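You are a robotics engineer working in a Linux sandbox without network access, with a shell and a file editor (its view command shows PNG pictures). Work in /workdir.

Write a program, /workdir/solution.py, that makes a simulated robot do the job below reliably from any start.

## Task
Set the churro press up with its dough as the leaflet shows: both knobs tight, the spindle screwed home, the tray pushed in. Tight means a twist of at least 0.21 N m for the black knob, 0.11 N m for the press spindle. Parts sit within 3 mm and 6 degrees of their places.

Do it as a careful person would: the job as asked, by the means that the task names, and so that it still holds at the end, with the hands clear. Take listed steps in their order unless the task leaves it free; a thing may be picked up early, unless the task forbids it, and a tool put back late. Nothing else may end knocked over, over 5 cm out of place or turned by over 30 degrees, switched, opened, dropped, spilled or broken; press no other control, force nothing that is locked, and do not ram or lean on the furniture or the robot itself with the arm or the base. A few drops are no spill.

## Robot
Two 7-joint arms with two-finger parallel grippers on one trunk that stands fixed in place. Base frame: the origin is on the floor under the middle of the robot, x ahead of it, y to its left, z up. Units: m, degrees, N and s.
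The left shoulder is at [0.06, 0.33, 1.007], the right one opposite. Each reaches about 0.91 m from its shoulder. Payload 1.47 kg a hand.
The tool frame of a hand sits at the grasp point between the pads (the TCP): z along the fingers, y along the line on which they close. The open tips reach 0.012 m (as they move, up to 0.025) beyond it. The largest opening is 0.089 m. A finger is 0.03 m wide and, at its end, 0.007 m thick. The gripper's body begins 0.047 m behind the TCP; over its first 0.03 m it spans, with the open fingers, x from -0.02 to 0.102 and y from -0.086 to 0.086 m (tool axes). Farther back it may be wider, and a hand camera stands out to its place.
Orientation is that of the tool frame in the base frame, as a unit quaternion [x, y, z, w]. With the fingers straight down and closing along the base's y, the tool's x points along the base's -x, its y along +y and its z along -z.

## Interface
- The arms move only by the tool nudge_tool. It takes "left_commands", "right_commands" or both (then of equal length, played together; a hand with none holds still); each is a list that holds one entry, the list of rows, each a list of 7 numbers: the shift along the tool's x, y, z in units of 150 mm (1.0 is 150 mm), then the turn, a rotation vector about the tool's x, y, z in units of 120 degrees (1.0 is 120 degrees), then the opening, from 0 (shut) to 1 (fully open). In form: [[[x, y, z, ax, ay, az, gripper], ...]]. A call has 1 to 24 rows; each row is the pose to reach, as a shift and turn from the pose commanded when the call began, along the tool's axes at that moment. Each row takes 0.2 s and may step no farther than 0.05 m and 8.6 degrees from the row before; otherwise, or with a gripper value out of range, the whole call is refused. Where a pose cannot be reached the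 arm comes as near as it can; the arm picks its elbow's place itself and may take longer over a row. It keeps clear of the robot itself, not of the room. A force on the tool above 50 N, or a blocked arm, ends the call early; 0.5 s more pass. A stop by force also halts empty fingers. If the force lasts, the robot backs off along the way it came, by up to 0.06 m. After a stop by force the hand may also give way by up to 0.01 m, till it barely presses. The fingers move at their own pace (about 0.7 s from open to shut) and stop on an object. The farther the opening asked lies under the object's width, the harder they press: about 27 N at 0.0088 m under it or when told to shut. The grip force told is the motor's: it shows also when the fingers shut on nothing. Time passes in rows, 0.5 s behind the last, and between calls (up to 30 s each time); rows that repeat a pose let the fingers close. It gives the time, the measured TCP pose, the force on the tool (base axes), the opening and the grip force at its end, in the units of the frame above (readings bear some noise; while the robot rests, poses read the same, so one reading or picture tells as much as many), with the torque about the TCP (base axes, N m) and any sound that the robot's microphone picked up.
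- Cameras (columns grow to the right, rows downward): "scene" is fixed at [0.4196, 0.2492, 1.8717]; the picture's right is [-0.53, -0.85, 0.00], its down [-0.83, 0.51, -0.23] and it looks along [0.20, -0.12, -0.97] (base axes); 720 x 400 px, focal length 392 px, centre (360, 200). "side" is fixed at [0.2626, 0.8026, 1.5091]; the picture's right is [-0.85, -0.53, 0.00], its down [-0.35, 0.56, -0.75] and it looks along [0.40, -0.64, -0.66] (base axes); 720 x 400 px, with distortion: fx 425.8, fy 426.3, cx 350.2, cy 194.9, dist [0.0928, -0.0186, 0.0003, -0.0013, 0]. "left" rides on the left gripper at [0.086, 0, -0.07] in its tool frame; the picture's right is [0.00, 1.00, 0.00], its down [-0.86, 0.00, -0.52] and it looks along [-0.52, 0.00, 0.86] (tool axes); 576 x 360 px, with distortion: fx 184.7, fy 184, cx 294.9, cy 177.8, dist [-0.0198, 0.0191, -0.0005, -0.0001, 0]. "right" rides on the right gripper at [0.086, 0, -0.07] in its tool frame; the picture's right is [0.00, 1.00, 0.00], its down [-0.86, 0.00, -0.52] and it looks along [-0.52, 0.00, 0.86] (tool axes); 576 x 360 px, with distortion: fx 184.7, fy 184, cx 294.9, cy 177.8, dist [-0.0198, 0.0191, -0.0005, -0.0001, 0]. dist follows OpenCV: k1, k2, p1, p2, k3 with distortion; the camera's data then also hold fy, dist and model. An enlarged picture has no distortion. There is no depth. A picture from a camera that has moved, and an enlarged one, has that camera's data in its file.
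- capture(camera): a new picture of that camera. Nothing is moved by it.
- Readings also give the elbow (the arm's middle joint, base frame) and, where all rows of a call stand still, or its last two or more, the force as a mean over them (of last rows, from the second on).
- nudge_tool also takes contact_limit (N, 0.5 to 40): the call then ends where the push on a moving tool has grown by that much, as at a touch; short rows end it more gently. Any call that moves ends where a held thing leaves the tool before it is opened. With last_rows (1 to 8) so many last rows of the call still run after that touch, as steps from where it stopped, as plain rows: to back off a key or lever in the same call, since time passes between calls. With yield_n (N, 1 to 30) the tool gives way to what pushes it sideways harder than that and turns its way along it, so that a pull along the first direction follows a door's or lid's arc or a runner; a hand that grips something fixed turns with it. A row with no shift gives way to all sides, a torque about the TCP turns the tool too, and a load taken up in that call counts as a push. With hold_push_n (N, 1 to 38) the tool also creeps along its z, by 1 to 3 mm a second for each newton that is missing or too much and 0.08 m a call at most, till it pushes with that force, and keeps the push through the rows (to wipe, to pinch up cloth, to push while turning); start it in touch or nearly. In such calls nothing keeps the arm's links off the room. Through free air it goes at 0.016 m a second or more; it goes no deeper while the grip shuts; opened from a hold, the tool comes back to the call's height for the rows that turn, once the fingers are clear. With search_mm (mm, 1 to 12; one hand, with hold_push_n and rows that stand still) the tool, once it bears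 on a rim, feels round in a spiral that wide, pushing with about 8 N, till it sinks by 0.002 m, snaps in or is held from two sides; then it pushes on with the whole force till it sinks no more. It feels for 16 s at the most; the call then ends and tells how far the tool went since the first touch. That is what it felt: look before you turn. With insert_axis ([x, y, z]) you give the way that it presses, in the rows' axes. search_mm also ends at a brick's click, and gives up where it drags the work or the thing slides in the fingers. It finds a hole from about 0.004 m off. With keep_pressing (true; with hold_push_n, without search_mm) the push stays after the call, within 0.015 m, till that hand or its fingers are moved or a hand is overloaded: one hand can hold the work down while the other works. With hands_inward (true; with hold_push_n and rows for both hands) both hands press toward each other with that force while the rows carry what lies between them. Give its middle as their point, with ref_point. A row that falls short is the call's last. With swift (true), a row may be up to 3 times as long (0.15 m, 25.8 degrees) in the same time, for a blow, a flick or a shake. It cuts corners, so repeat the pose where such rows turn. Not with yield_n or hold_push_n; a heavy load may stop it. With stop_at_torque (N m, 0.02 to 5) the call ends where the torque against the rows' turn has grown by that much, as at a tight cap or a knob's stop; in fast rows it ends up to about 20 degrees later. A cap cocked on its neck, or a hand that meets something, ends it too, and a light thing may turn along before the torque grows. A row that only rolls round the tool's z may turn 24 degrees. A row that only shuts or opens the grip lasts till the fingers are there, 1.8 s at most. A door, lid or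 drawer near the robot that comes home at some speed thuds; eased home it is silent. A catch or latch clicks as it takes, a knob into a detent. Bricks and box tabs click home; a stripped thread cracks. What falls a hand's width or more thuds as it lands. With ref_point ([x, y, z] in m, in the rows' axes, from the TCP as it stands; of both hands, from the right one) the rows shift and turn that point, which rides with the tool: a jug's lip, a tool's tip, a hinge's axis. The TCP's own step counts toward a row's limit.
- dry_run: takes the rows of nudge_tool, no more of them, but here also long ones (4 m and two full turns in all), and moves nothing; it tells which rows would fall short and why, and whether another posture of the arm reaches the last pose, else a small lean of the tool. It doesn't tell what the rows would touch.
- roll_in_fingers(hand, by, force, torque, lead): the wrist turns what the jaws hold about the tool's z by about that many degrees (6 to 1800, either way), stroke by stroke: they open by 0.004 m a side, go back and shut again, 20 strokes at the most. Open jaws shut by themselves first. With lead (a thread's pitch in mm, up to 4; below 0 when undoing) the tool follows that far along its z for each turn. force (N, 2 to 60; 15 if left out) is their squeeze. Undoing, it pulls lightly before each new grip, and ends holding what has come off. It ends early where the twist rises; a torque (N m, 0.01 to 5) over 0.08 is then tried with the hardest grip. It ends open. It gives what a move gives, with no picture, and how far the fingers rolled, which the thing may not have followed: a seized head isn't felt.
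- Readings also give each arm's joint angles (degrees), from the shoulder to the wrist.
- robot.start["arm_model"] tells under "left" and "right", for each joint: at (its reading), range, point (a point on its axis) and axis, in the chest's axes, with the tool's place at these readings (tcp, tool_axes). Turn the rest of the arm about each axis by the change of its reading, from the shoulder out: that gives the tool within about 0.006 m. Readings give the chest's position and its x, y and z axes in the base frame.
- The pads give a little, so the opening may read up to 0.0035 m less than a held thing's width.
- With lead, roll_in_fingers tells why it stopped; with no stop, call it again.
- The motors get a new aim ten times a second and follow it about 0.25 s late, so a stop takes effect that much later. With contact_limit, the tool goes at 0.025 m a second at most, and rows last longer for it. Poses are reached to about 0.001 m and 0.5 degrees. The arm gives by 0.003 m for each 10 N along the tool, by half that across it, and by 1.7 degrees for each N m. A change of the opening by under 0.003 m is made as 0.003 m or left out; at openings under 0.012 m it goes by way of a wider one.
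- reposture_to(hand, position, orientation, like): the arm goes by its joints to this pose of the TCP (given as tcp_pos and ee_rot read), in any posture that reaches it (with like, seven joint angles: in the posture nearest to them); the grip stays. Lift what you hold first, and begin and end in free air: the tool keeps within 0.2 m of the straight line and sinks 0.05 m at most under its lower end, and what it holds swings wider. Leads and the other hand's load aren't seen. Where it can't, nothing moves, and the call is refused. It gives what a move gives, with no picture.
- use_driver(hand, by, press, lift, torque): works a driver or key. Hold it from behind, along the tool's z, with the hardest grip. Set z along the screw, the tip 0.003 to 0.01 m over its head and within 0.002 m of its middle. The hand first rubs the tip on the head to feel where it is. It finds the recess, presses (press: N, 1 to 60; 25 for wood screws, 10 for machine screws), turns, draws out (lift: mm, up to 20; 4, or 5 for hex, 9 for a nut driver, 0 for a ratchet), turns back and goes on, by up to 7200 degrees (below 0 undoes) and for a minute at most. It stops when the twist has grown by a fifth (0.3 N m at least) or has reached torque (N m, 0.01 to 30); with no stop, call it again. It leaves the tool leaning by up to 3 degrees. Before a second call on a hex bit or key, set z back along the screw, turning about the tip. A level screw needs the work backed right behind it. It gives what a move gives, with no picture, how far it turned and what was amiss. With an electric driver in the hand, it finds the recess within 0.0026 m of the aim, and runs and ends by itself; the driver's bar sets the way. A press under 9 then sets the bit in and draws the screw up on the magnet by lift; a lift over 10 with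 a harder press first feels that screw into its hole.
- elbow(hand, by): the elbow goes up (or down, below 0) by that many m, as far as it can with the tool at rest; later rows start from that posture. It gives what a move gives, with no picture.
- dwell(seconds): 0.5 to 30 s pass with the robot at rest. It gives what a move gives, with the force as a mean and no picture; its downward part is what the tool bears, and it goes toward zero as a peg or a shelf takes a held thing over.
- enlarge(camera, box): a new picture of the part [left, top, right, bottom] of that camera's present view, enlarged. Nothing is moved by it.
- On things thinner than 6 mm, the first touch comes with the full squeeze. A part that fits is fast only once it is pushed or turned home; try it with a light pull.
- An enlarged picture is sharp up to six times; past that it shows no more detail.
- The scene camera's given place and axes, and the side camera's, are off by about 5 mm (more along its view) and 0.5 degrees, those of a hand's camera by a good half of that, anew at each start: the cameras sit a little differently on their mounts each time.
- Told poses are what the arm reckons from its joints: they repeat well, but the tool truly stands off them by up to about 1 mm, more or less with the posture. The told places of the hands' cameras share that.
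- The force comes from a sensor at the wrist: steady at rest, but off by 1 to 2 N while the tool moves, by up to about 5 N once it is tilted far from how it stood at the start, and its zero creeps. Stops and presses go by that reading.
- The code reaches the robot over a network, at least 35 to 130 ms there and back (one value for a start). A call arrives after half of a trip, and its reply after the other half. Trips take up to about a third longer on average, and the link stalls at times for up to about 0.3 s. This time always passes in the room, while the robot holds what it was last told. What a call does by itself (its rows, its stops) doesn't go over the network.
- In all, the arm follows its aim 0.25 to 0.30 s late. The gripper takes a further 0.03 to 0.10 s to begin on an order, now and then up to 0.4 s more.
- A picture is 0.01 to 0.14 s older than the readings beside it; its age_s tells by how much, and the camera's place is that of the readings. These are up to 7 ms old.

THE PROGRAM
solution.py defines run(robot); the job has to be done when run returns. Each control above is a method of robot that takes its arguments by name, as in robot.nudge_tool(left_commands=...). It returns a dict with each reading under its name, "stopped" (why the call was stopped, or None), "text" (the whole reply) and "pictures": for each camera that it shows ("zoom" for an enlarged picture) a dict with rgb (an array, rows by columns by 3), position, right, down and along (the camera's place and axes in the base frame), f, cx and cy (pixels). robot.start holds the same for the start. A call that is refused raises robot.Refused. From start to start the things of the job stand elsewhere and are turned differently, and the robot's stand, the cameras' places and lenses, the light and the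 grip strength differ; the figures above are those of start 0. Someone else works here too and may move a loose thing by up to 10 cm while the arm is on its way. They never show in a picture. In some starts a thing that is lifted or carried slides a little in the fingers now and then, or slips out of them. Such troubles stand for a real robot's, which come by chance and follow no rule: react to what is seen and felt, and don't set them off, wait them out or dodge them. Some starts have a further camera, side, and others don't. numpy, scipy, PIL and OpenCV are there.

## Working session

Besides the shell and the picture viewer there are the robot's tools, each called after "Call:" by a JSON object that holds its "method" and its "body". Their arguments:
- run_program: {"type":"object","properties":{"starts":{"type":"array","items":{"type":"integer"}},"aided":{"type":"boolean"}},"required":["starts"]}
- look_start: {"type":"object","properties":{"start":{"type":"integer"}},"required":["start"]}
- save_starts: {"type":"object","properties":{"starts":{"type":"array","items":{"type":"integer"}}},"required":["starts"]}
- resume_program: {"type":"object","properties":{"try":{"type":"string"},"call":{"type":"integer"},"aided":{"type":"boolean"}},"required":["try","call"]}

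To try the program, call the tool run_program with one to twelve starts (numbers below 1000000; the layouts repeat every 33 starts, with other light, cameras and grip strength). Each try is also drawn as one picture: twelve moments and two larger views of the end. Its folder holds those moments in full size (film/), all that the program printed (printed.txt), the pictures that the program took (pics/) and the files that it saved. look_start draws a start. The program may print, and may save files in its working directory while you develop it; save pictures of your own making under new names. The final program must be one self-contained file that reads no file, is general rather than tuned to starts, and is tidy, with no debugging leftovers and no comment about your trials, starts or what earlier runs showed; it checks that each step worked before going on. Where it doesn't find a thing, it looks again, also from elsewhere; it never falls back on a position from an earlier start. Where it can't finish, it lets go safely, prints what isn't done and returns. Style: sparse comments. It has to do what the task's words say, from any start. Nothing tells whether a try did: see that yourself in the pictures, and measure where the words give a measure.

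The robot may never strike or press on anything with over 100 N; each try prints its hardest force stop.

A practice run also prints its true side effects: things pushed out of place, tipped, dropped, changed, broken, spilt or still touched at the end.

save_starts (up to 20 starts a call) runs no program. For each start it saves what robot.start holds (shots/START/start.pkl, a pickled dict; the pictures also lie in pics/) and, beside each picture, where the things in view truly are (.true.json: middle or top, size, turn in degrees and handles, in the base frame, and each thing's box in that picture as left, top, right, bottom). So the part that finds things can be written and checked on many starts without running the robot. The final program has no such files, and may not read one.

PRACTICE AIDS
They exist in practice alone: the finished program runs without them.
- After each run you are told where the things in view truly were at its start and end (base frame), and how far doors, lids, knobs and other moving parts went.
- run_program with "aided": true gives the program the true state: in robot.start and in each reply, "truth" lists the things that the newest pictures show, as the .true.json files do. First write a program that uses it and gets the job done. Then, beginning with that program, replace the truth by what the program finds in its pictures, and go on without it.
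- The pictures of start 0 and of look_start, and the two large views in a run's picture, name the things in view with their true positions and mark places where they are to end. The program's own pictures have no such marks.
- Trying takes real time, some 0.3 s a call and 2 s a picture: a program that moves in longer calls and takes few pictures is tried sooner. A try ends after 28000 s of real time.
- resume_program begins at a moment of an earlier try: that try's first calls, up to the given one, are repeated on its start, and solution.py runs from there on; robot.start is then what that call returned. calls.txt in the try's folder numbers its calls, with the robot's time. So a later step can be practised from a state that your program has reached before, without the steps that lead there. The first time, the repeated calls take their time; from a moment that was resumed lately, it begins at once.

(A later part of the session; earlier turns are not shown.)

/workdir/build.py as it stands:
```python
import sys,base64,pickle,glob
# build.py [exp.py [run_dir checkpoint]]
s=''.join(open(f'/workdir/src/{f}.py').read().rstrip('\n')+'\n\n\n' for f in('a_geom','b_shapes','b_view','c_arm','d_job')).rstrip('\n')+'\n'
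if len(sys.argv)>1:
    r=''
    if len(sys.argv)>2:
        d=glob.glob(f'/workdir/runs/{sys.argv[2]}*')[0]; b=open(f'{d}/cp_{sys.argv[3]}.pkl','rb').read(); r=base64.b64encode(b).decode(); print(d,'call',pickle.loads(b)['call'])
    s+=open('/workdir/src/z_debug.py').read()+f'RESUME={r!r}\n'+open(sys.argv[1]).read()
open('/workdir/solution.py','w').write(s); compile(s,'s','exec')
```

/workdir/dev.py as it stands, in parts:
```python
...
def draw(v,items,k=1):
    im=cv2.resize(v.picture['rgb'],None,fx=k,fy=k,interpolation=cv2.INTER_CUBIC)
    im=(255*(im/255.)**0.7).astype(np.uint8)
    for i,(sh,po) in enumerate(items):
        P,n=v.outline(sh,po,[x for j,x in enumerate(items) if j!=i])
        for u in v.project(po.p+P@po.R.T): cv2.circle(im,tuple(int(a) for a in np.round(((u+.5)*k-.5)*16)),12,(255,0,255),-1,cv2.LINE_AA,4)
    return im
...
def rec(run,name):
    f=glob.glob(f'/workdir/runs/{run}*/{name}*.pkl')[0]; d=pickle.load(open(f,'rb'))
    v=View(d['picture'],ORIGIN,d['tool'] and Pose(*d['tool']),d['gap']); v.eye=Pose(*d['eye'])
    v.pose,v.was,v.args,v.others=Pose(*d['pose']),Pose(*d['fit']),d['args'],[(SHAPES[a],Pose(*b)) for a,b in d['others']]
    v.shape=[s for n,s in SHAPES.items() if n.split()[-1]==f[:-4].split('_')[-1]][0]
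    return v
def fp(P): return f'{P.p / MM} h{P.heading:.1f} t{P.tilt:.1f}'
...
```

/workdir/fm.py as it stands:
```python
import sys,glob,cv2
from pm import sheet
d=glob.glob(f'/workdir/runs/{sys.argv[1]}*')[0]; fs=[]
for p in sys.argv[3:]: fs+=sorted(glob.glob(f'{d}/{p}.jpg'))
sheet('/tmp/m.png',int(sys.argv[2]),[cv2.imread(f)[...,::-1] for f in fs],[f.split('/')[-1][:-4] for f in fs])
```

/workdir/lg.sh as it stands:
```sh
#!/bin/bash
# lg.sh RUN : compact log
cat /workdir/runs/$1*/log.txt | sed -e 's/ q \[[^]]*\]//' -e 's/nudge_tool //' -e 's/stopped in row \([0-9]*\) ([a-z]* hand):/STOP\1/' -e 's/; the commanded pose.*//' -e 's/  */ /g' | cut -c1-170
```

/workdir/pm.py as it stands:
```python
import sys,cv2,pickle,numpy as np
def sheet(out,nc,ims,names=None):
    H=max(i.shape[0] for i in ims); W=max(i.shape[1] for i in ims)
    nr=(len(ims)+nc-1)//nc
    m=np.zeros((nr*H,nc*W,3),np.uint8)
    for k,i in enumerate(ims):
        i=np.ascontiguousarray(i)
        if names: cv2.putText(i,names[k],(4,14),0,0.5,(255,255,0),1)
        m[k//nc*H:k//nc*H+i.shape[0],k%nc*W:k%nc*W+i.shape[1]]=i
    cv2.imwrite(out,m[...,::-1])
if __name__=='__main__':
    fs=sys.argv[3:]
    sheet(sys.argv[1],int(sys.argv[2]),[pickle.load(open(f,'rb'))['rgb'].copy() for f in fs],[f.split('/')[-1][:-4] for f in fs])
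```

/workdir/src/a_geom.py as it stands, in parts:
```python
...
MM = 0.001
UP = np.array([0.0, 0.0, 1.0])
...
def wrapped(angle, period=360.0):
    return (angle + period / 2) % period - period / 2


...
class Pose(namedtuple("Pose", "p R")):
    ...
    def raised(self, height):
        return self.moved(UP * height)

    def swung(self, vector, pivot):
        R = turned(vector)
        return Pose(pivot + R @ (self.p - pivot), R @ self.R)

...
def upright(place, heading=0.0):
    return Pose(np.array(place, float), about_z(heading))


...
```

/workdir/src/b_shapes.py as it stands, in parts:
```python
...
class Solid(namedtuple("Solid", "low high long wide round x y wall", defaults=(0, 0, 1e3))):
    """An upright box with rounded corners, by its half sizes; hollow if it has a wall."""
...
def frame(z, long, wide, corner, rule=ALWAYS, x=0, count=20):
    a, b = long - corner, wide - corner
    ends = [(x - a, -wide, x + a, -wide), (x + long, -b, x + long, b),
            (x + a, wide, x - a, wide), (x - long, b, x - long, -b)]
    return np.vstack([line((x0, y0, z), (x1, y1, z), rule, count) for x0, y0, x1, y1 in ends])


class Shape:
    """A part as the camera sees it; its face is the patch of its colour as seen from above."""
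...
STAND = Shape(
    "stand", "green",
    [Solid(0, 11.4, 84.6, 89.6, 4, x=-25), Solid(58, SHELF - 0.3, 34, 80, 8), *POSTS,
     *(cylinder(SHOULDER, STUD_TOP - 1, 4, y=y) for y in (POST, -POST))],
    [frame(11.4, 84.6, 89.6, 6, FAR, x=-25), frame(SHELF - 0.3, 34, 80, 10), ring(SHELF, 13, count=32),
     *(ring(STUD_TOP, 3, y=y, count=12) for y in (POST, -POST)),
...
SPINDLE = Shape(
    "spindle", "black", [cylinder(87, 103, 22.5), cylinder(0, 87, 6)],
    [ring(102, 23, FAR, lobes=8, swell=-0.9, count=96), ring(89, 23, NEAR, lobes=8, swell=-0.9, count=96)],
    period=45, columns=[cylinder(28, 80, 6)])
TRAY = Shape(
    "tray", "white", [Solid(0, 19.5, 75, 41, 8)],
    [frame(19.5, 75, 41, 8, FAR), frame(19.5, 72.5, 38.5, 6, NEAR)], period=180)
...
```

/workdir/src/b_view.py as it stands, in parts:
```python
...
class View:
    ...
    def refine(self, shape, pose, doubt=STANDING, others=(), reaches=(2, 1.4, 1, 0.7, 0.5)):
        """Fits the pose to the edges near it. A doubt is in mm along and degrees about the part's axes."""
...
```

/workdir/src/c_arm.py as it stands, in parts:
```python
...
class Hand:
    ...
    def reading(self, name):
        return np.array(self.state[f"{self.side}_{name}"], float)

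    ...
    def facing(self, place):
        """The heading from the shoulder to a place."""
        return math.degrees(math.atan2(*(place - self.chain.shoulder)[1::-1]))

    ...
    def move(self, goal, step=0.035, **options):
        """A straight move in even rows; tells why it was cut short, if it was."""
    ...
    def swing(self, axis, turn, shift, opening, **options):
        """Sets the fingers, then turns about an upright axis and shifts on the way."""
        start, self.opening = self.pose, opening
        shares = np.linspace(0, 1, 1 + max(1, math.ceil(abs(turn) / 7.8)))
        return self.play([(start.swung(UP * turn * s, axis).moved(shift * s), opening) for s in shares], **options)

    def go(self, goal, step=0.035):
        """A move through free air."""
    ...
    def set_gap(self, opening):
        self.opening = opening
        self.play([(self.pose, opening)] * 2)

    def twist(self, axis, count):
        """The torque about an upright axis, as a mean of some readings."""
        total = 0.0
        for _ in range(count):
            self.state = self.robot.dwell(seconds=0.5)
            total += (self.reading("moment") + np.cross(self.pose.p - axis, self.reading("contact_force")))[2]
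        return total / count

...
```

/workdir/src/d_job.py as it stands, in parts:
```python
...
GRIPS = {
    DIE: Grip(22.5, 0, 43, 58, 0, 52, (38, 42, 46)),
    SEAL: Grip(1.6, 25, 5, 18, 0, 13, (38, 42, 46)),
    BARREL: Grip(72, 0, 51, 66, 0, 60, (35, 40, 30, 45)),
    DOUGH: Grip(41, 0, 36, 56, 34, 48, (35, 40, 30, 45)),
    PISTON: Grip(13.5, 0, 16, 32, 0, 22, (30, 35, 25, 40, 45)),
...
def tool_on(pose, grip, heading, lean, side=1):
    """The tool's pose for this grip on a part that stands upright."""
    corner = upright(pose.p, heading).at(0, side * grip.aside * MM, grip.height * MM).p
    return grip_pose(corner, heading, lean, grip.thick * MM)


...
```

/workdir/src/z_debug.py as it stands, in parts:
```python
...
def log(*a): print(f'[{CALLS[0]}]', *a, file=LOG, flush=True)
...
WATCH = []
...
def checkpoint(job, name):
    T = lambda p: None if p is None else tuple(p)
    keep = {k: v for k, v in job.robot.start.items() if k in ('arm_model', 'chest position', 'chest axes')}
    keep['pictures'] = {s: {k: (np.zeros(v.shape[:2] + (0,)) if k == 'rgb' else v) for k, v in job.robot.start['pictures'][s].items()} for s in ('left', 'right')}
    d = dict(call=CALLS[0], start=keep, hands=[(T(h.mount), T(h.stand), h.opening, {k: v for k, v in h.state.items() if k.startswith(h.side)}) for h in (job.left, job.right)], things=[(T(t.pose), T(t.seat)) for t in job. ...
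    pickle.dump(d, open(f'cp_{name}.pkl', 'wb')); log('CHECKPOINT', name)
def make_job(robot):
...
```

```bash
cd /workdir && grep "TRUTH press spindle" runs/023*/log.txt | awk '{print $1,$8,$10}' | uniq -f1 | paste -sd' ' | fold -w 200; ./lg.sh 023 | sed -n '/\[760\]/,$p' | cut -c1-140
```

```text
[485] -148.0 [0.942, [491] 150.0 [0.941, [498] 140.0 [0.941, [500] 74.0 [0.939, [507] 48.0 [0.939, [509] -27.0 [0.938, [516] -44.0 [0.937, [518] -128.0 [0.936, [525] -138.0 [0.936, [527] 148.0 [0.935,
 [534] 130.0 [0.934, [536] 47.0 [0.933, [543] 36.0 [0.933, [545] -49.0 [0.931, [552] -56.0 [0.931, [554] -133.0 [0.93, [561] -148.0 [0.93, [563] 152.0 [0.929, [570] 121.0 [0.928, [572] 35.0 [0.927, [5
79] 28.0 [0.927, [581] -58.0 [0.925, [588] -64.0 [0.925, [590] -136.0 [0.924, [597] -156.0 [0.924, [599] 118.0 [0.922, [606] 114.0 [0.922, [613] 112.0 [0.922, [620] 111.0 [0.922, [621] 106.0 [0.922, [
628] 103.0 [0.922, [635] 100.0 [0.922, [642] 97.0 [0.922, [649] 94.0 [0.922, [656] 91.0 [0.922, [663] 88.0 [0.922, [670] 85.0 [0.922, [677] 82.0 [0.922, [684] 79.0 [0.921, [691] 76.0 [0.921, [698] 73.
0 [0.921, [705] 70.0 [0.921, [712] 67.0 [0.921, [719] 64.0 [0.921, [726] 61.0 [0.921, [733] 58.0 [0.921, [740] 55.0 [0.921, [747] 52.0 [0.921,
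[760] TRUTH press spindle [0.731, 0.122, 0.973] 52.0 0 [0.921, 1.025]
[760] FIT f004_spindle sight_fitted level match 0.53 [728.46 122.13 915.64] h-16.1 t0.0 d [ 0.25 0.39 -0.16]
[760] SCREWED [ -1.63 0.22 175.84] h-17.0 t0.0 0.527027027027027
[760] CHECKPOINT sp
[761] reposture_to l [ 470.4 499.3 1060.4] F [0.6 0.1 1.4] M [-0.03, 0.18, 0.02] gap 54.8 0.0 
[761] TRUTH catch tray [0.659, -0.055, 0.75] -79.0 0 [0.74, 0.76]
[762] reposture_to r [ 563.8 -100.2 1009.6] F [ 0.1 0.3 -0.8] M [-0.02, -0.01, -0.02] gap 49.9 0.1 
[762] TRUTH catch tray [0.659, -0.055, 0.75] -79.0 0 [0.74, 0.76]
[763] TRUTH catch tray [0.659, -0.055, 0.75] -79.0 0 [0.74, 0.76]
[764] r [ 563.8 -98.3 1009.6] F [ 0.2 0.3 -0.8] M [-0.03, -0.01, -0.01] gap 24.1 0.0 
[764] TRUTH catch tray [0.659, -0.055, 0.75] -79.0 0 [0.74, 0.76]
[765] r [584.8 -68.3 919.1] F [-0.2 0.2 -1. ] M [0.05, 0.03, 0.0] gap 24.1 0.1 
[765] TRUTH catch tray [0.659, -0.055, 0.75] -79.0 0 [0.74, 0.76]
[766] r [585.6 -67.7 808.3] F [-0.4 0. -0.8] M [0.04, -0.02, -0.03] gap 24.1 0.0 
[766] TRUTH catch tray [0.659, -0.055, 0.75] -79.0 0 [0.74, 0.76]
[767] TRUTH catch tray [0.659, -0.055, 0.75] -79.0 0 [0.74, 0.76]
[767] FIT f005_tray sight_loose fit match 0.99 [657.86 -54.08 739.79] h11.6 t0.0 d [ 0.47 -0.11 0.11]
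[768] r [585.4 -68.3 793.4] F [-0.4 0. -0.6] M [0.03, -0.02, -0.02] gap 24.1 0.1 
[768] TRUTH catch tray [0.659, -0.055, 0.75] -79.0 0 [0.74, 0.76]
[769] r [585.6 -68.1 773.3] F [-0.2 0.3 -0.5] M [0.01, 0.03, 0.01] gap 24.1 0.1 {'contact_limit': 5} 
[769] TRUTH catch tray [0.659, -0.055, 0.75] -79.0 0 [0.74, 0.76]
[770] TRUTH catch tray [0.659, -0.055, 0.75] -79.0 0 [0.74, 0.76]
[770] FIT f006_tray sight_loose fit match 0.95 [657.65 -54.2 739.92] h11.5 t0.0 d [-0.22 -0.12 0.24]
[771] r [585.5 -68.1 773.2] F [ 0.1 0.1 -0.5] M [0.0, 0.07, 0.02] gap 2.9 24.1 
[771] TRUTH catch tray [0.658, -0.055, 0.75] -78.0 0 [0.74, 0.76]
[772] r [585.7 -68.1 812.6] F [-0.1 -0.1 -1.8] M [0.06, 0.09, 0.0] gap 3.2 23.9 
[772] TRUTH catch tray [0.658, -0.054, 0.789] -78.0 0 [0.779, 0.8]
[773] TRUTH catch tray [0.658, -0.054, 0.789] -78.0 0 [0.779, 0.8]
[773] FIT f007_tray sight_held level match 0.88 [658.26 -52.85 774.68] h12.4 t0.7 d [ 0.72 0.6 -4.06]
[774] r [536.3 -54.7 818.8] F [-0.3 -0.1 -1.6] M [0.07, 0.05, -0.03] gap 3.2 24.1 
[774] TRUTH catch tray [0.61, -0.056, 0.794] -89.0 1 [0.783, 0.806]
[775] r [532.8 121.7 819.3] F [ 0. -0.6 -1.3] M [0.11, 0.1, 0.0] gap 3.2 24.6 
[775] TRUTH catch tray [0.606, 0.122, 0.795] -89.0 1 [0.783, 0.806]
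[776] TRUTH catch tray [0.606, 0.121, 0.795] -89.0 1 [0.783, 0.806]
[776] FIT f008_tray sight_held level match 0.70 [607.28 122.29 781.35] h1.3 t0.2 d [ 0.82 -0.37 0.9 ]
[776] FIT f009_tray sight_held refine match 0.56 [608.42 122.28 780.45] h1.3 t0.1 d [ 1.96 -0.38 -0. ]
[777] TRUTH catch tray [0.606, 0.121, 0.795] -89.0 1 [0.783, 0.806]
[778] r [535.9 120.1 804.3] F [-0.2 0.1 -2.1] M [0.07, 0.08, -0.01] gap 3.2 24.1 
[778] TRUTH catch tray [0.609, 0.12, 0.78] -89.0 1 [0.768, 0.791]
[779] r [536.4 121. 791.7] F [-0.2 -0.1 -1.5] M [0.07, 0.06, 0.01] gap 3.2 24.1 {'contact_limit': 4} 
[779] TRUTH catch tray [0.61, 0.12, 0.767] -89.0 1 [0.755, 0.779]
[780] r [628.5 123.4 790.9] F [-4.4 -0.3 -1.2] M [-0.02, 0.12, -0.04] gap 3.2 24.1 {'contact_limit': 8} 
[780] TRUTH catch tray [0.702, 0.123, 0.766] -89.0 1 [0.755, 0.778]
[780] TRAY [-24.74 0.77 12.04] h0.2 t0.4
[781] r [628.4 123.6 790.8] F [-0.2 0. -0.8] M [0.05, 0.0, -0.01] gap 13.9 0.0 
[781] TRUTH catch tray [0.701, 0.123, 0.764] -89.0 0 [0.754, 0.774]
[782] r [630.8 122.3 841.8] F [ 0. -0.2 -0.5] M [0.06, 0.02, 0.01] gap 13.9 0.1 
[782] TRUTH catch tray [0.701, 0.123, 0.764] -89.0 0 [0.754, 0.774]
[783] r [628.2 123.9 840.9] F [-0.3 -0.2 -0.5] M [0.07, 0.0, 0.0] gap 13.9 0.0 
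[783] TRUTH catch tray [0.701, 0.123, 0.764] -89.0 0 [0.754, 0.774]
[784] TRUTH catch tray [0.701, 0.123, 0.764] -89.0 0 [0.754, 0.774]
[784] FIT f010_stand sight_stand fit match 0.71 [725.72 123.89 739.89] h1.2 t0.0 d [-2.97 0.5 0.21]
[785] TRUTH catch tray [0.701, 0.123, 0.764] -89.0 0 [0.754, 0.774]
[785] FIT f011_tray sight_fitted level match 0.97 [697.21 123.88 754.03] h1.4 t0.0 d [-0.52 0.57 2.35]
[785] SEATED [-28.51 0.58 14.35] h0.2 t0.0 0.972972972972973
[785] CHECKPOINT tray
```

```bash
cd /workdir && python3 fm.py 023 3 'f*'; ls runs/023_start0 | head -40
```

```text
calls.txt
cp_sp.pkl
cp_tray.pkl
f001_stand.jpg
f001_stand.pkl
f002_spindle.jpg
f002_spindle.pkl
f003_stand.jpg
f003_stand.pkl
f004_spindle.jpg
f004_spindle.pkl
f005_tray.jpg
f005_tray.pkl
f006_tray.jpg
f006_tray.pkl
f007_tray.jpg
f007_tray.pkl
f008_tray.jpg
f008_tray.pkl
f009_tray.jpg
f009_tray.pkl
f010_stand.jpg
f010_stand.pkl
f011_tray.jpg
f011_tray.pkl
film
film.png
log.txt
pics
printed.txt
solution.py
```

View /tmp/m.png

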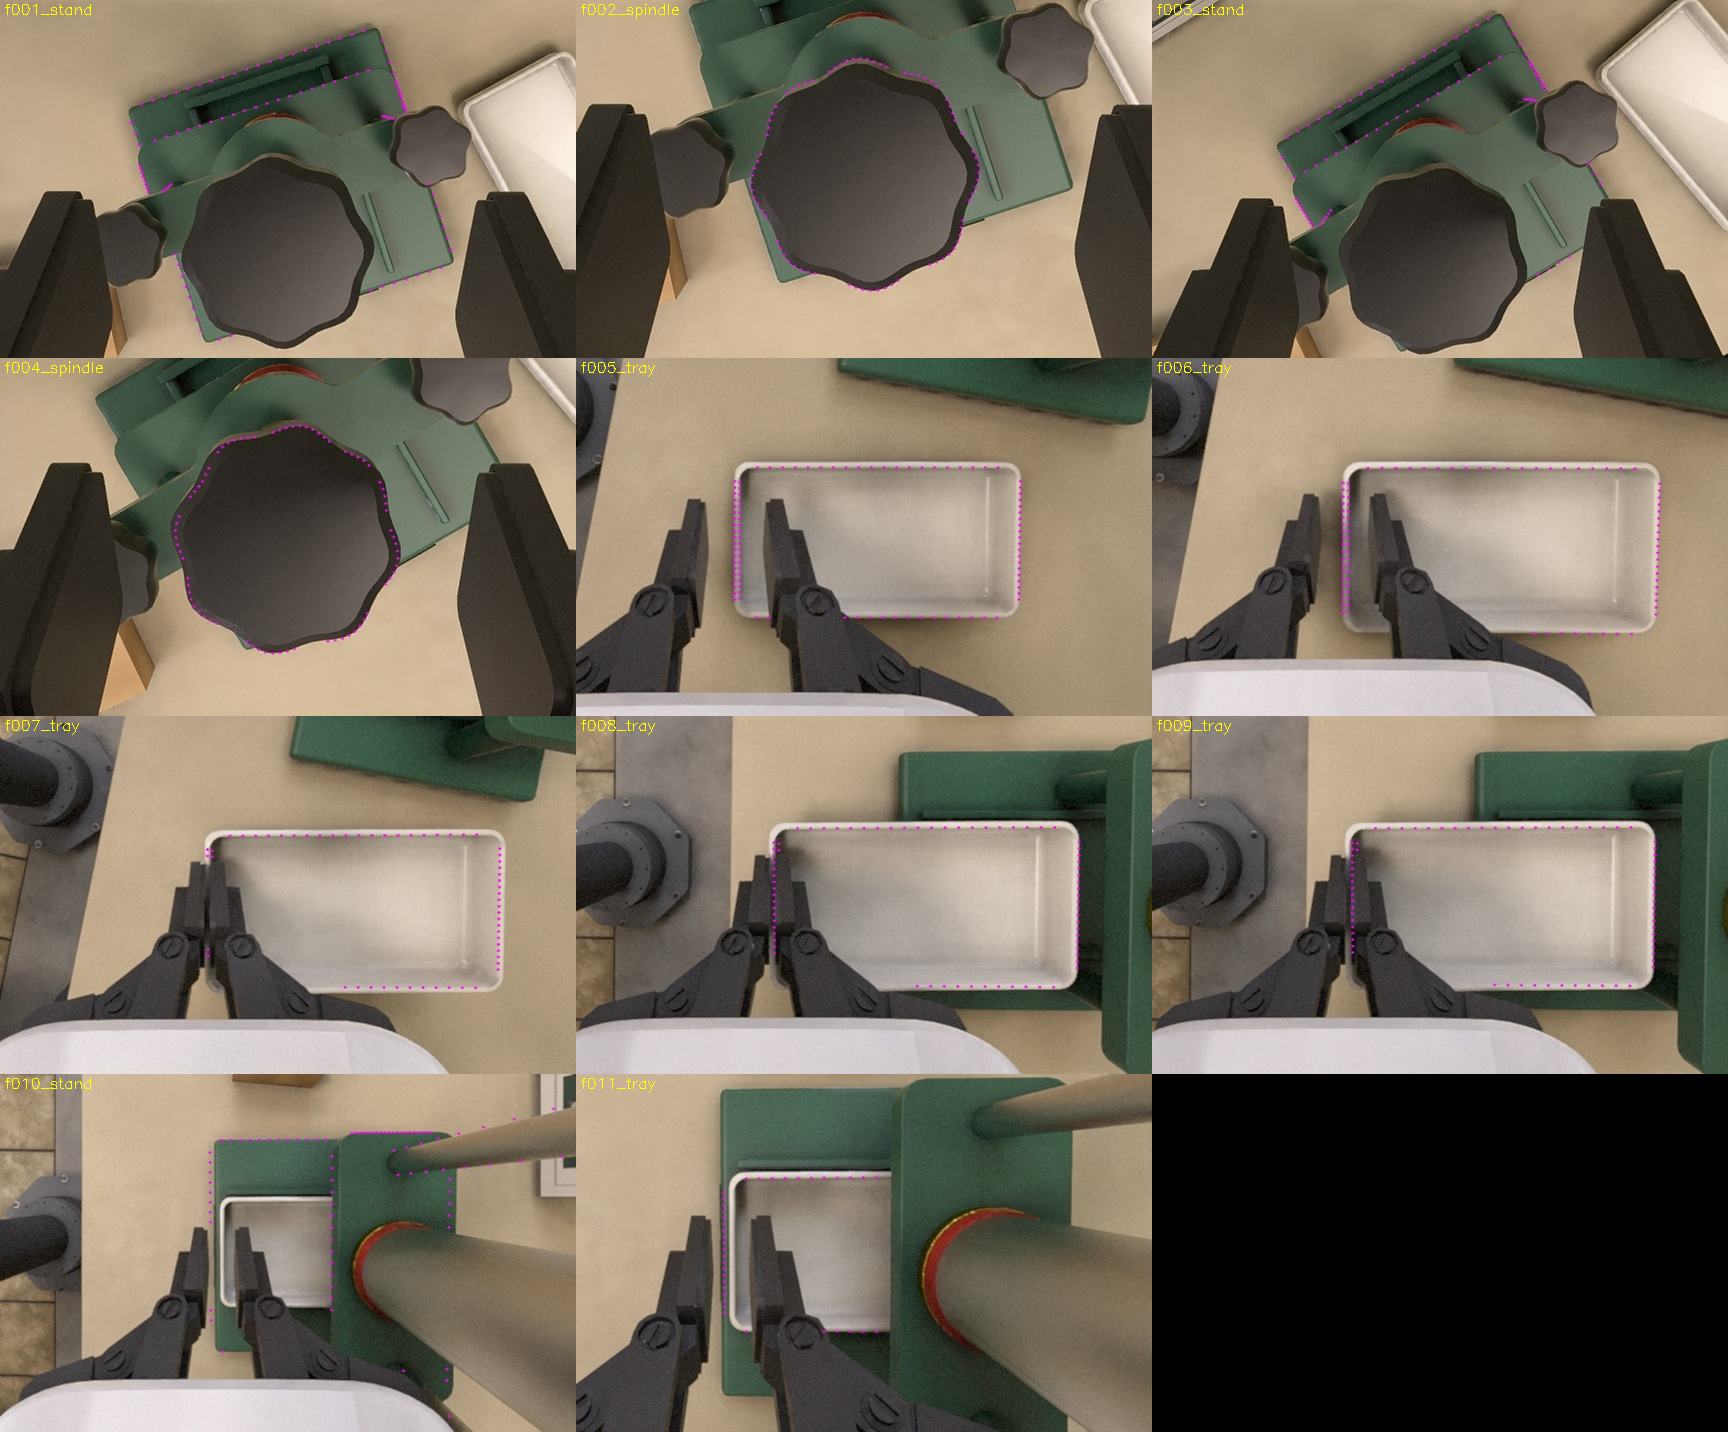

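```bash
cd /workdir && cat > e12.py <<'E'
def run(robot):
    job=make_job(robot); h=job.left; r=job.right
    try:
        WATCH[:]=['press spindle','press piston']
        grip=GRIPS[SPINDLE]._replace(height=80)
        pose=upright([*(h.stand@job.spindle.seat).p[:2],h.stand.p[2]+0.181]); first=h.facing(pose.p)+45; axis=pose.p
        h.opening=0.062; h.go(tool_on(pose,grip,first,30).raised(0.04)); h.move(tool_on(pose,grip,first,30),step=0.005,contact_limit=5)
        log('FREE',h.twist(axis,3)); total=0; step=10
        while total<1100:
            if wrapped(first-h.heading)>85:
                goal=tool_on(pose.raised(-0.006*total/360),grip,first,30); turn=wrapped(first-h.heading)
                h.swing(axis,turn,goal.p-h.pose.swung(UP*turn,axis).p,0.055)
            b=h.heading; h.swing(axis,-step,-UP*0.006*step/360,0); total+=wrapped(b-h.heading)
            m=h.reading('moment')[2]; t=h.twist(axis,2 if step==10 else 6); log('TWIST',round(total),m,round(t,3),h.reading('contact_force'))
            if t>0.09: step=3
            if t>0.33: break
        h.set_gap(0.055); log('FREE',h.twist(axis,3)); h.go(h.pose.raised(0.04)); checkpoint(job,'sp')
    except Exception: log(traceback.format_exc())
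E
python3 build.py e12.py 023 sp; grep -n "" runs/023_start0/calls.txt | sed -n '888,897p'
```

```text
/workdir/runs/023_start0 call 760
888:888 1344.1 s dwell
889:889 1345.2 s dwell
890:890 1346.7 s nudge_tool
891:891 1347.8 s nudge_tool
892:892 1348.0 s enlarge
893:893 1348.2 s enlarge
894:894 1351.1 s reposture_to
895:895 1353.3 s reposture_to
896:896 1353.5 s enlarge
897:897 1356.3 s nudge_tool
```

Call:
{"method": "resume_program", "body": {"try": "023_start0", "call": 893, "aided": true}}

```text
start 0: the program ran to its end; ended at 1475 s after 105 calls; force stops 0; side effects: none; picture: runs/024_start0/film.png
truly, at the start (base frame, m): press stand middle [0.705, 0.122, 0.84], turned -89.0 degrees; star die middle [0.681, 0.407, 0.771], turned -95.0 degrees; barrel seal middle [0.686, 0.546, 0.742], turned -106.0 degrees; press barrel middle [0.558, 0.255, 0.79], turned -105.0 degrees; chilled dough middle [0.648, -0.345, 0.773], turned -51.0 degrees; press piston middle [0.549, 0.428, 0.755], turned -65.0 degrees; press yoke middle [0.819, -0.208, 0.753], turned -113.0 degrees; catch tray middle [0.659, -0.055, 0.75], turned -79.0 degrees; black knob middle [0.576, -0.218, 0.751], turned -83.0 degrees; black knob middle [0.644, -0.191, 0.751], turned -83.0 degrees; press spindle middle [0.673, 0.307, 0.796], turned -95.0 degrees; dough dish middle [0.648, -0.345, 0.743], turned -51.0 degrees
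truly, at the end (base frame, m): press stand middle [0.706, 0.122, 0.84], turned -89.0 degrees; star die middle [0.731, 0.123, 0.811], turned -88.0 degrees; barrel seal middle [0.731, 0.123, 0.817], turned -132.0 degrees; press barrel middle [0.73, 0.124, 0.87], turned -98.0 degrees; press yoke middle [0.731, 0.122, 0.933], turned -89.0 degrees; catch tray middle [0.659, -0.055, 0.75], turned -79.0 degrees; black knob middle [0.73, 0.185, 0.942], turned -59.0 degrees; black knob middle [0.732, 0.061, 0.942], turned -57.0 degrees; press spindle middle [0.731, 0.122, 0.97], turned -117.0 degrees; dough dish middle [0.648, -0.344, 0.743], turned -51.0 degrees; parts block middle [0.677, 0.356, 0.755], turned -95.0 degrees; leaflet middle [0.983, 0.381, 0.873], turned -88.0 degrees
```

```bash
cd /workdir && ./lg.sh 024 | grep -E "TWIST|FREE|TRUTH press spindle" | cut -c1-100 | awk '/TRUTH/{t=$8" "$10; next}{print $0, t}'; ./lg.sh 024 | tail -32 | grep -v TRUTH | cut -c1-110
```

```text
[765] FREE 0.05310930787944496 52.0 [0.921,
[768] TWIST 10 0.04 0.018 [0.2 2.6 1.2] 42.0 [0.921,
[771] TWIST 20 0.05 0.039 [-0.4 3. 1.3] 32.0 [0.921,
[774] TWIST 30 0.02 0.009 [-0.7 3.8 1.1] 22.0 [0.921,
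[777] TWIST 40 0.04 0.054 [-2.5 2.9 1.2] 12.0 [0.92,
[780] TWIST 50 0.04 0.019 [-1.9 3.3 1.4] 2.0 [0.92,
[783] TWIST 60 0.03 0.024 [-2.7 3.4 1.7] -8.0 [0.92,
[786] TWIST 70 0.05 0.039 [-2.9 4. 1.4] -18.0 [0.92,
[789] TWIST 80 0.06 0.058 [-3.9 3.6 2.5] -28.0 [0.92,
[792] TWIST 90 0.09 0.082 [-3.6 3. 2.6] -38.0 [0.92,
[796] TWIST 100 0.05 0.034 [1.3 2.9 1.6] -50.0 [0.919,
[799] TWIST 110 0.07 0.031 [0.5 3.8 0.8] -60.0 [0.919,
[802] TWIST 120 0.03 0.036 [0.6 3.6 1.1] -70.0 [0.919,
[805] TWIST 130 0.04 0.032 [-0.1 4.4 1.5] -80.0 [0.919,
[808] TWIST 140 0.02 0.021 [-0.4 4.1 1.1] -90.0 [0.919,
[811] TWIST 150 0.11 0.121 [-0.5 4.3 1.2] -100.0 [0.919,
[818] TWIST 153 0.12 0.078 [-0.6 4.8 1.3] -103.0 [0.918,
[825] TWIST 156 0.16 0.123 [-0.8 5. 1.4] -105.0 [0.918,
[832] TWIST 158 0.2 0.167 [-1.6 4.5 1.5] -108.0 [0.918,
[839] TWIST 161 0.2 0.189 [-1.7 4.8 1.2] -111.0 [0.918,
[846] TWIST 164 0.24 0.128 [-2. 4.7 2.2] -114.0 [0.918,
[853] TWIST 167 0.23 0.175 [-1.7 5.3 2.3] -117.0 [0.918,
[860] TWIST 169 0.55 0.468 [-1.7 4. 2.1] -117.0 [0.918,
[864] FREE 0.07915984623991214 -117.0 [0.918,
[843] dwell l [ 731.8 120.8 1025.7] F [-2.1 4.6 1.9] M [0.26, 0.02, 0.13] gap 47.6 26.5 {'seconds': 0.5} 
[844] dwell l [ 731.8 120.8 1025.7] F [-2.2 4.6 1.9] M [0.27, 0.02, 0.12] gap 47.6 26.4 {'seconds': 0.5} 
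[845] dwell l [ 731.8 120.8 1025.7] F [-2.2 5. 1.9] M [0.22, 0.02, 0.08] gap 47.6 26.2 {'seconds': 0.5} 
[846] dwell l [ 731.8 120.8 1025.7] F [-2. 4.7 2.2] M [0.27, 0.06, 0.08] gap 47.6 26.9 {'seconds': 0.5} 
[846] TWIST 164 0.24 0.128 [-2. 4.7 2.2]
[847] l [ 731.7 120.7 1025.7] F [-1.8 4.6 2.1] M [0.11, 0.17, 0.23] gap 47.6 26.4 
[848] dwell l [ 731.7 120.7 1025.7] F [-1.9 4.7 2.1] M [0.08, 0.13, 0.23] gap 47.6 26.0 {'seconds': 0.5} 
[849] dwell l [ 731.7 120.7 1025.7] F [-1.9 4.7 2.3] M [0.1, 0.17, 0.19] gap 47.6 27.1 {'seconds': 0.5} 
[850] dwell l [ 731.7 120.7 1025.7] F [-1.7 4.7 2.2] M [0.08, 0.17, 0.17] gap 47.6 26.2 {'seconds': 0.5} 
[851] dwell l [ 731.7 120.7 1025.7] F [-1.8 4.8 2.2] M [0.1, 0.17, 0.17] gap 47.6 27.0 {'seconds': 0.5} 
[852] dwell l [ 731.7 120.7 1025.7] F [-1.7 4.6 2.2] M [0.14, 0.16, 0.15] gap 47.6 26.6 {'seconds': 0.5} 
[853] dwell l [ 731.7 120.7 1025.7] F [-1.7 5.3 2.3] M [0.05, 0.16, 0.11] gap 47.6 26.3 {'seconds': 0.5} 
[853] TWIST 167 0.23 0.175 [-1.7 5.3 2.3]
[854] l [ 732.3 120. 1025.7] F [-1.2 3.8 1.5] M [0.23, -0.06, 0.55] gap 47.3 26.5 
[855] dwell l [ 732.2 119.9 1025.7] F [-1.3 3.9 1.6] M [0.22, -0.01, 0.49] gap 47.3 26.9 {'seconds': 0.5} 
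[856] dwell l [ 732.2 119.9 1025.7] F [-1.3 4. 1.9] M [0.21, 0.01, 0.49] gap 47.3 26.3 {'seconds': 0.5} 
[857] dwell l [ 732.2 119.9 1025.7] F [-1.7 3.8 1.9] M [0.24, -0.05, 0.49] gap 47.3 26.4 {'seconds': 0.5} 
[858] dwell l [ 732.2 119.9 1025.7] F [-1.4 3.7 1.9] M [0.25, -0.04, 0.45] gap 47.3 26.8 {'seconds': 0.5} 
[859] dwell l [ 732.2 119.9 1025.7] F [-1.6 3.8 2. ] M [0.26, -0.03, 0.45] gap 47.3 26.7 {'seconds': 0.5} 
[860] dwell l [ 732.2 119.9 1025.7] F [-1.7 4. 2.1] M [0.26, -0.04, 0.41] gap 47.3 26.5 {'seconds': 0.5} 
[860] TWIST 169 0.55 0.468 [-1.7 4. 2.1]
[861] l [ 732.2 119.9 1025.7] F [-0.7 0.2 1.5] M [0.05, 0.01, 0.07] gap 55.1 0.0 
[862] dwell l [ 732.2 119.9 1025.7] F [-0.7 0.3 1.7] M [0.05, 0.01, 0.07] gap 55.1 0.1 {'seconds': 0.5} 
[863] dwell l [ 732.2 119.9 1025.7] F [-0.6 -0.2 1.3] M [0.09, 0.0, 0.1] gap 55.1 0.1 {'seconds': 0.5} 
[864] dwell l [ 732.2 119.9 1025.7] F [-0.5 0.1 1.4] M [0.05, 0.02, 0.07] gap 55.1 0.1 {'seconds': 0.5} 
[864] FREE 0.07915984623991214
[865] l [ 732.4 118.4 1064.9] F [-0.3 0.1 1.3] M [0.06, 0.04, 0.06] gap 55.1 0.1 
[865] CHECKPOINT sp
```

```bash
cd /workdir && cat > t8.py <<'E'
from dev import *
for n in ('f005','f006','f007','f008','f011'):
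    v=rec('023',n); print(n,fp(v.pose))
    for dz in (0,-4,-8,4):
        for doubt in ((1,1,5,0,1.5,2),(1,1,5,1.5,1.5,2)):
            f=v.refine(TRAY,v.pose.raised(dz*MM),doubt,v.others); print('  ',dz,doubt,fp(f.pose),'%.2f'%f.match)
v=rec('023','f010'); f=v.refine(STAND,v.pose,others=v.others); print(fp(v.pose),fp(f.pose),f.match)
ims=[draw(v,[(STAND,f.pose)]+v.others,2)]
v=rec('023','f007'); ims.append(draw(v,[(TRAY,v.pose)],2))
sheet('/tmp/m.png',1,ims,['a','b'])
E
python3 t8.py
```

```text
f005 [657.39 -53.97 739.68] h11.6 t0.0
   0 (1, 1, 5, 0, 1.5, 2) [657.75 -54.07 739.9 ] h11.6 t0.0 0.99
   0 (1, 1, 5, 1.5, 1.5, 2) [657.72 -54.03 739.95] h11.7 t0.2 0.99
   -4 (1, 1, 5, 0, 1.5, 2) [657.77 -54.22 737.21] h11.6 t0.0 0.83
   -4 (1, 1, 5, 1.5, 1.5, 2) [657.77 -54.17 737.17] h11.6 t0.2 0.83
   -8 (1, 1, 5, 0, 1.5, 2) [657.63 -54.36 733.16] h11.6 t0.2 0.76
   -8 (1, 1, 5, 1.5, 1.5, 2) [657.63 -54.36 733.16] h11.6 t0.2 0.76
   4 (1, 1, 5, 0, 1.5, 2) [657.74 -54.01 743.55] h11.7 t0.0 0.73
   4 (1, 1, 5, 1.5, 1.5, 2) [657.73 -54.06 739.98] h11.7 t0.3 0.99
f006 [657.86 -54.08 739.68] h11.6 t0.0
   0 (1, 1, 5, 0, 1.5, 2) [657.77 -54.17 739.48] h11.5 t0.3 0.99
   0 (1, 1, 5, 1.5, 1.5, 2) [657.72 -54.1  739.58] h11.6 t0.3 1.00
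   -4 (1, 1, 5, 0, 1.5, 2) [657.59 -54.31 737.72] h11.5 t0.0 0.88
   -4 (1, 1, 5, 1.5, 1.5, 2) [657.6  -54.28 737.67] h11.5 t0.1 0.86
   -8 (1, 1, 5, 0, 1.5, 2) [657.55 -54.46 733.2 ] h11.5 t0.0 0.58
   -8 (1, 1, 5, 1.5, 1.5, 2) [657.57 -54.59 732.99] h11.5 t0.3 0.59
   4 (1, 1, 5, 0, 1.5, 2) [657.54 -54.06 743.05] h11.6 t0.2 0.73
   4 (1, 1, 5, 1.5, 1.5, 2) [657.57 -54.11 742.97] h11.5 t0.2 0.73
f007 [657.55 -53.45 778.75] h12.1 t0.3
   0 (1, 1, 5, 0, 1.5, 2) [656.96 -53.05 779.16] h12.4 t0.4 0.84
   0 (1, 1, 5, 1.5, 1.5, 2) [656.95 -53.05 779.17] h12.4 t0.4 0.84
   -4 (1, 1, 5, 0, 1.5, 2) [658.26 -52.85 774.68] h12.4 t0.7 0.88
   -4 (1, 1, 5, 1.5, 1.5, 2) [658.09 -52.74 774.92] h12.5 t0.8 0.93
   -8 (1, 1, 5, 0, 1.5, 2) [656.86 -53.35 771.1 ] h12.4 t0.3 0.57
   -8 (1, 1, 5, 1.5, 1.5, 2) [656.86 -53.36 771.08] h12.4 t0.3 0.58
   4 (1, 1, 5, 0, 1.5, 2) [656.9  -52.94 782.14] h12.3 t0.3 0.43
   4 (1, 1, 5, 1.5, 1.5, 2) [656.9  -52.96 782.14] h12.3 t0.3 0.43
f008 [606.46 122.66 780.45] h1.3 t0.0
   0 (1, 1, 5, 0, 1.5, 2) [607.28 122.29 781.35] h1.3 t0.2 0.70
   0 (1, 1, 5, 1.5, 1.5, 2) [607.26 122.24 781.41] h1.2 t0.2 0.72
   -4 (1, 1, 5, 0, 1.5, 2) [607.39 122.13 776.26] h1.3 t0.0 0.54
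   -4 (1, 1, 5, 1.5, 1.5, 2) [607.4  122.19 776.17] h1.3 t0.2 0.54
   -8 (1, 1, 5, 0, 1.5, 2) [607.06 121.93 770.18] h1.3 t0.3 0.52
   -8 (1, 1, 5, 1.5, 1.5, 2) [607.07 122.01 770.25] h1.3 t0.3 0.53
   4 (1, 1, 5, 0, 1.5, 2) [607.2  122.41 784.41] h1.3 t0.3 0.61
   4 (1, 1, 5, 1.5, 1.5, 2) [607.13 122.48 784.5 ] h1.3 t0.4 0.59
f011 [697.73 123.31 751.68] h1.2 t0.0
   0 (1, 1, 5, 0, 1.5, 2) [697.18 123.71 753.63] h1.2 t0.1 0.95
   0 (1, 1, 5, 1.5, 1.5, 2) [697.18 123.67 753.53] h1.3 t0.2 0.95
   -4 (1, 1, 5, 0, 1.5, 2) [699.56 123.69 745.99] h1.3 t0.1 0.89
   -4 (1, 1, 5, 1.5, 1.5, 2) [699.58 123.66 746.09] h1.3 t0.1 0.89
   -8 (1, 1, 5, 0, 1.5, 2) [699.54 123.52 742.98] h1.2 t0.1 0.87
   -8 (1, 1, 5, 1.5, 1.5, 2) [699.55 123.49 742.86] h1.2 t0.2 0.87
   4 (1, 1, 5, 0, 1.5, 2) [697.22 123.83 753.96] h1.3 t0.0 0.97
   4 (1, 1, 5, 1.5, 1.5, 2) [697.23 123.87 754.04] h1.3 t0.1 0.97
[728.69 123.39 739.68] h1.1 t0.0 [729.24 123.96 740.14] h1.2 t0.0 0.9444444444444444
```

View /tmp/m.png

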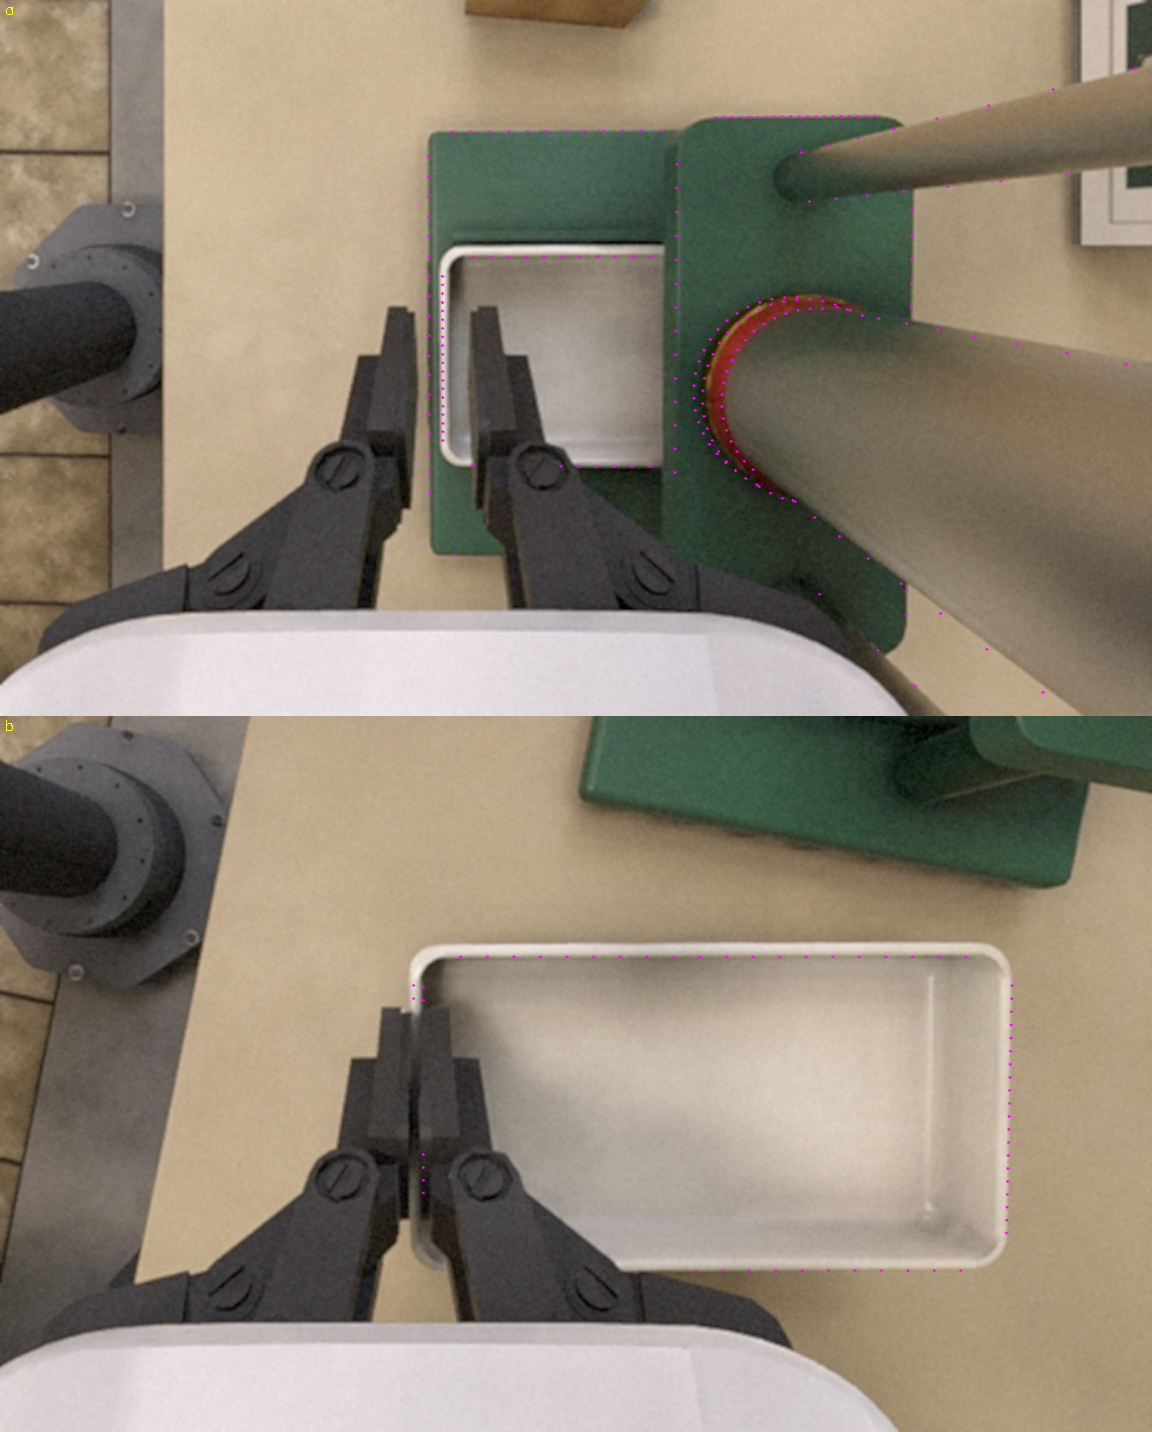

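```bash
cd /workdir && cat > t8.py <<'E'
from dev import *
vs=[rec('023',n) for n in ('f005','f006','f007','f008')]
def mkt(o,i,z=19.5): return Shape("tray", "white", [Solid(0, 19.5, 74.5, 40.5, 8)],[frame(z, 75+o, 41+o, 8), frame(z, 75-i, 41-i, 7)], period=180)
for o in (-0.3,0,0.3):
  for i in (2.2,2.6,3.0):
    T=mkt(o,i); fs=[v.refine(T,v.pose,(2,2,5,1,1.5,2)) for v in vs]
    print(o,i,[(round(f.match,2),round((f.pose.p[2]-v.pose.p[2])/MM,1)) for f,v in zip(fs,vs)])
T=mkt(0,2.6)
for v in vs+[rec('023','f011')]:
    print([(round(f.match,2),((f.pose.p-v.pose.p)/MM).round(1).tolist()) for f in (v.refine(T,v.pose.raised(dz*MM),(1,1,5,0,1.5,2),v.others) for dz in (4,0,-4,-8))])
E
python3 t8.py
```

```text
-0.3 2.2 [(0.51, np.float64(1.7)), (0.5, np.float64(-0.3)), (0.54, np.float64(0.6)), (0.55, np.float64(-0.9))]
-0.3 2.6 [(0.76, np.float64(0.8)), (0.76, np.float64(0.2)), (0.86, np.float64(0.5)), (0.56, np.float64(-0.4))]
-0.3 3.0 [(0.95, np.float64(1.7)), (0.99, np.float64(1.2)), (0.99, np.float64(1.7)), (0.64, np.float64(0.2))]
0 2.2 [(0.63, np.float64(0.7)), (0.65, np.float64(0.2)), (0.71, np.float64(0.2)), (0.54, np.float64(0.3))]
0 2.6 [(0.91, np.float64(0.6)), (0.93, np.float64(0.4)), (0.98, np.float64(0.6)), (0.72, np.float64(0.3))]
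0 3.0 [(0.93, np.float64(0.8)), (0.96, np.float64(0.6)), (0.95, np.float64(1.2)), (0.84, np.float64(0.2))]
0.3 2.2 [(0.86, np.float64(-0.2)), (0.87, np.float64(-0.5)), (0.94, np.float64(-0.5)), (0.73, np.float64(2.8))]
0.3 2.6 [(0.93, np.float64(-0.2)), (0.97, np.float64(-0.1)), (0.96, np.float64(0.2)), (0.82, np.float64(-0.6))]
0.3 3.0 [(0.81, np.float64(0.1)), (0.74, np.float64(-0.2)), (0.7, np.float64(0.4)), (0.83, np.float64(-0.3))]
[(0.72, [0.1, 0.1, 3.7]), (0.89, [0.2, 0.1, 0.5]), (0.7, [0.1, -0.0, -1.5]), (0.62, [0.1, -0.1, -6.1])]
[(0.75, [-0.5, 0.2, 3.0]), (0.99, [-0.3, 0.2, 0.2]), (0.72, [-0.3, -0.0, -2.0]), (0.5, [-0.4, 0.2, -6.9])]
[(0.57, [-0.8, 0.6, 2.8]), (0.96, [-0.9, 0.6, 0.5]), (0.72, [0.5, 0.9, -3.7]), (0.41, [-0.6, 0.3, -7.1])]
[(0.68, [0.0, 0.1, 4.0]), (0.74, [1.2, 0.2, 0.1]), (0.34, [0.8, 0.1, -4.1]), (0.31, [0.7, 0.1, -8.3])]
[(0.74, [-0.3, 0.6, 7.6]), (0.73, [-0.4, 0.5, 2.1]), (0.73, [-0.7, 0.4, -4.5]), (0.74, [-0.7, 0.3, -7.1])]
```

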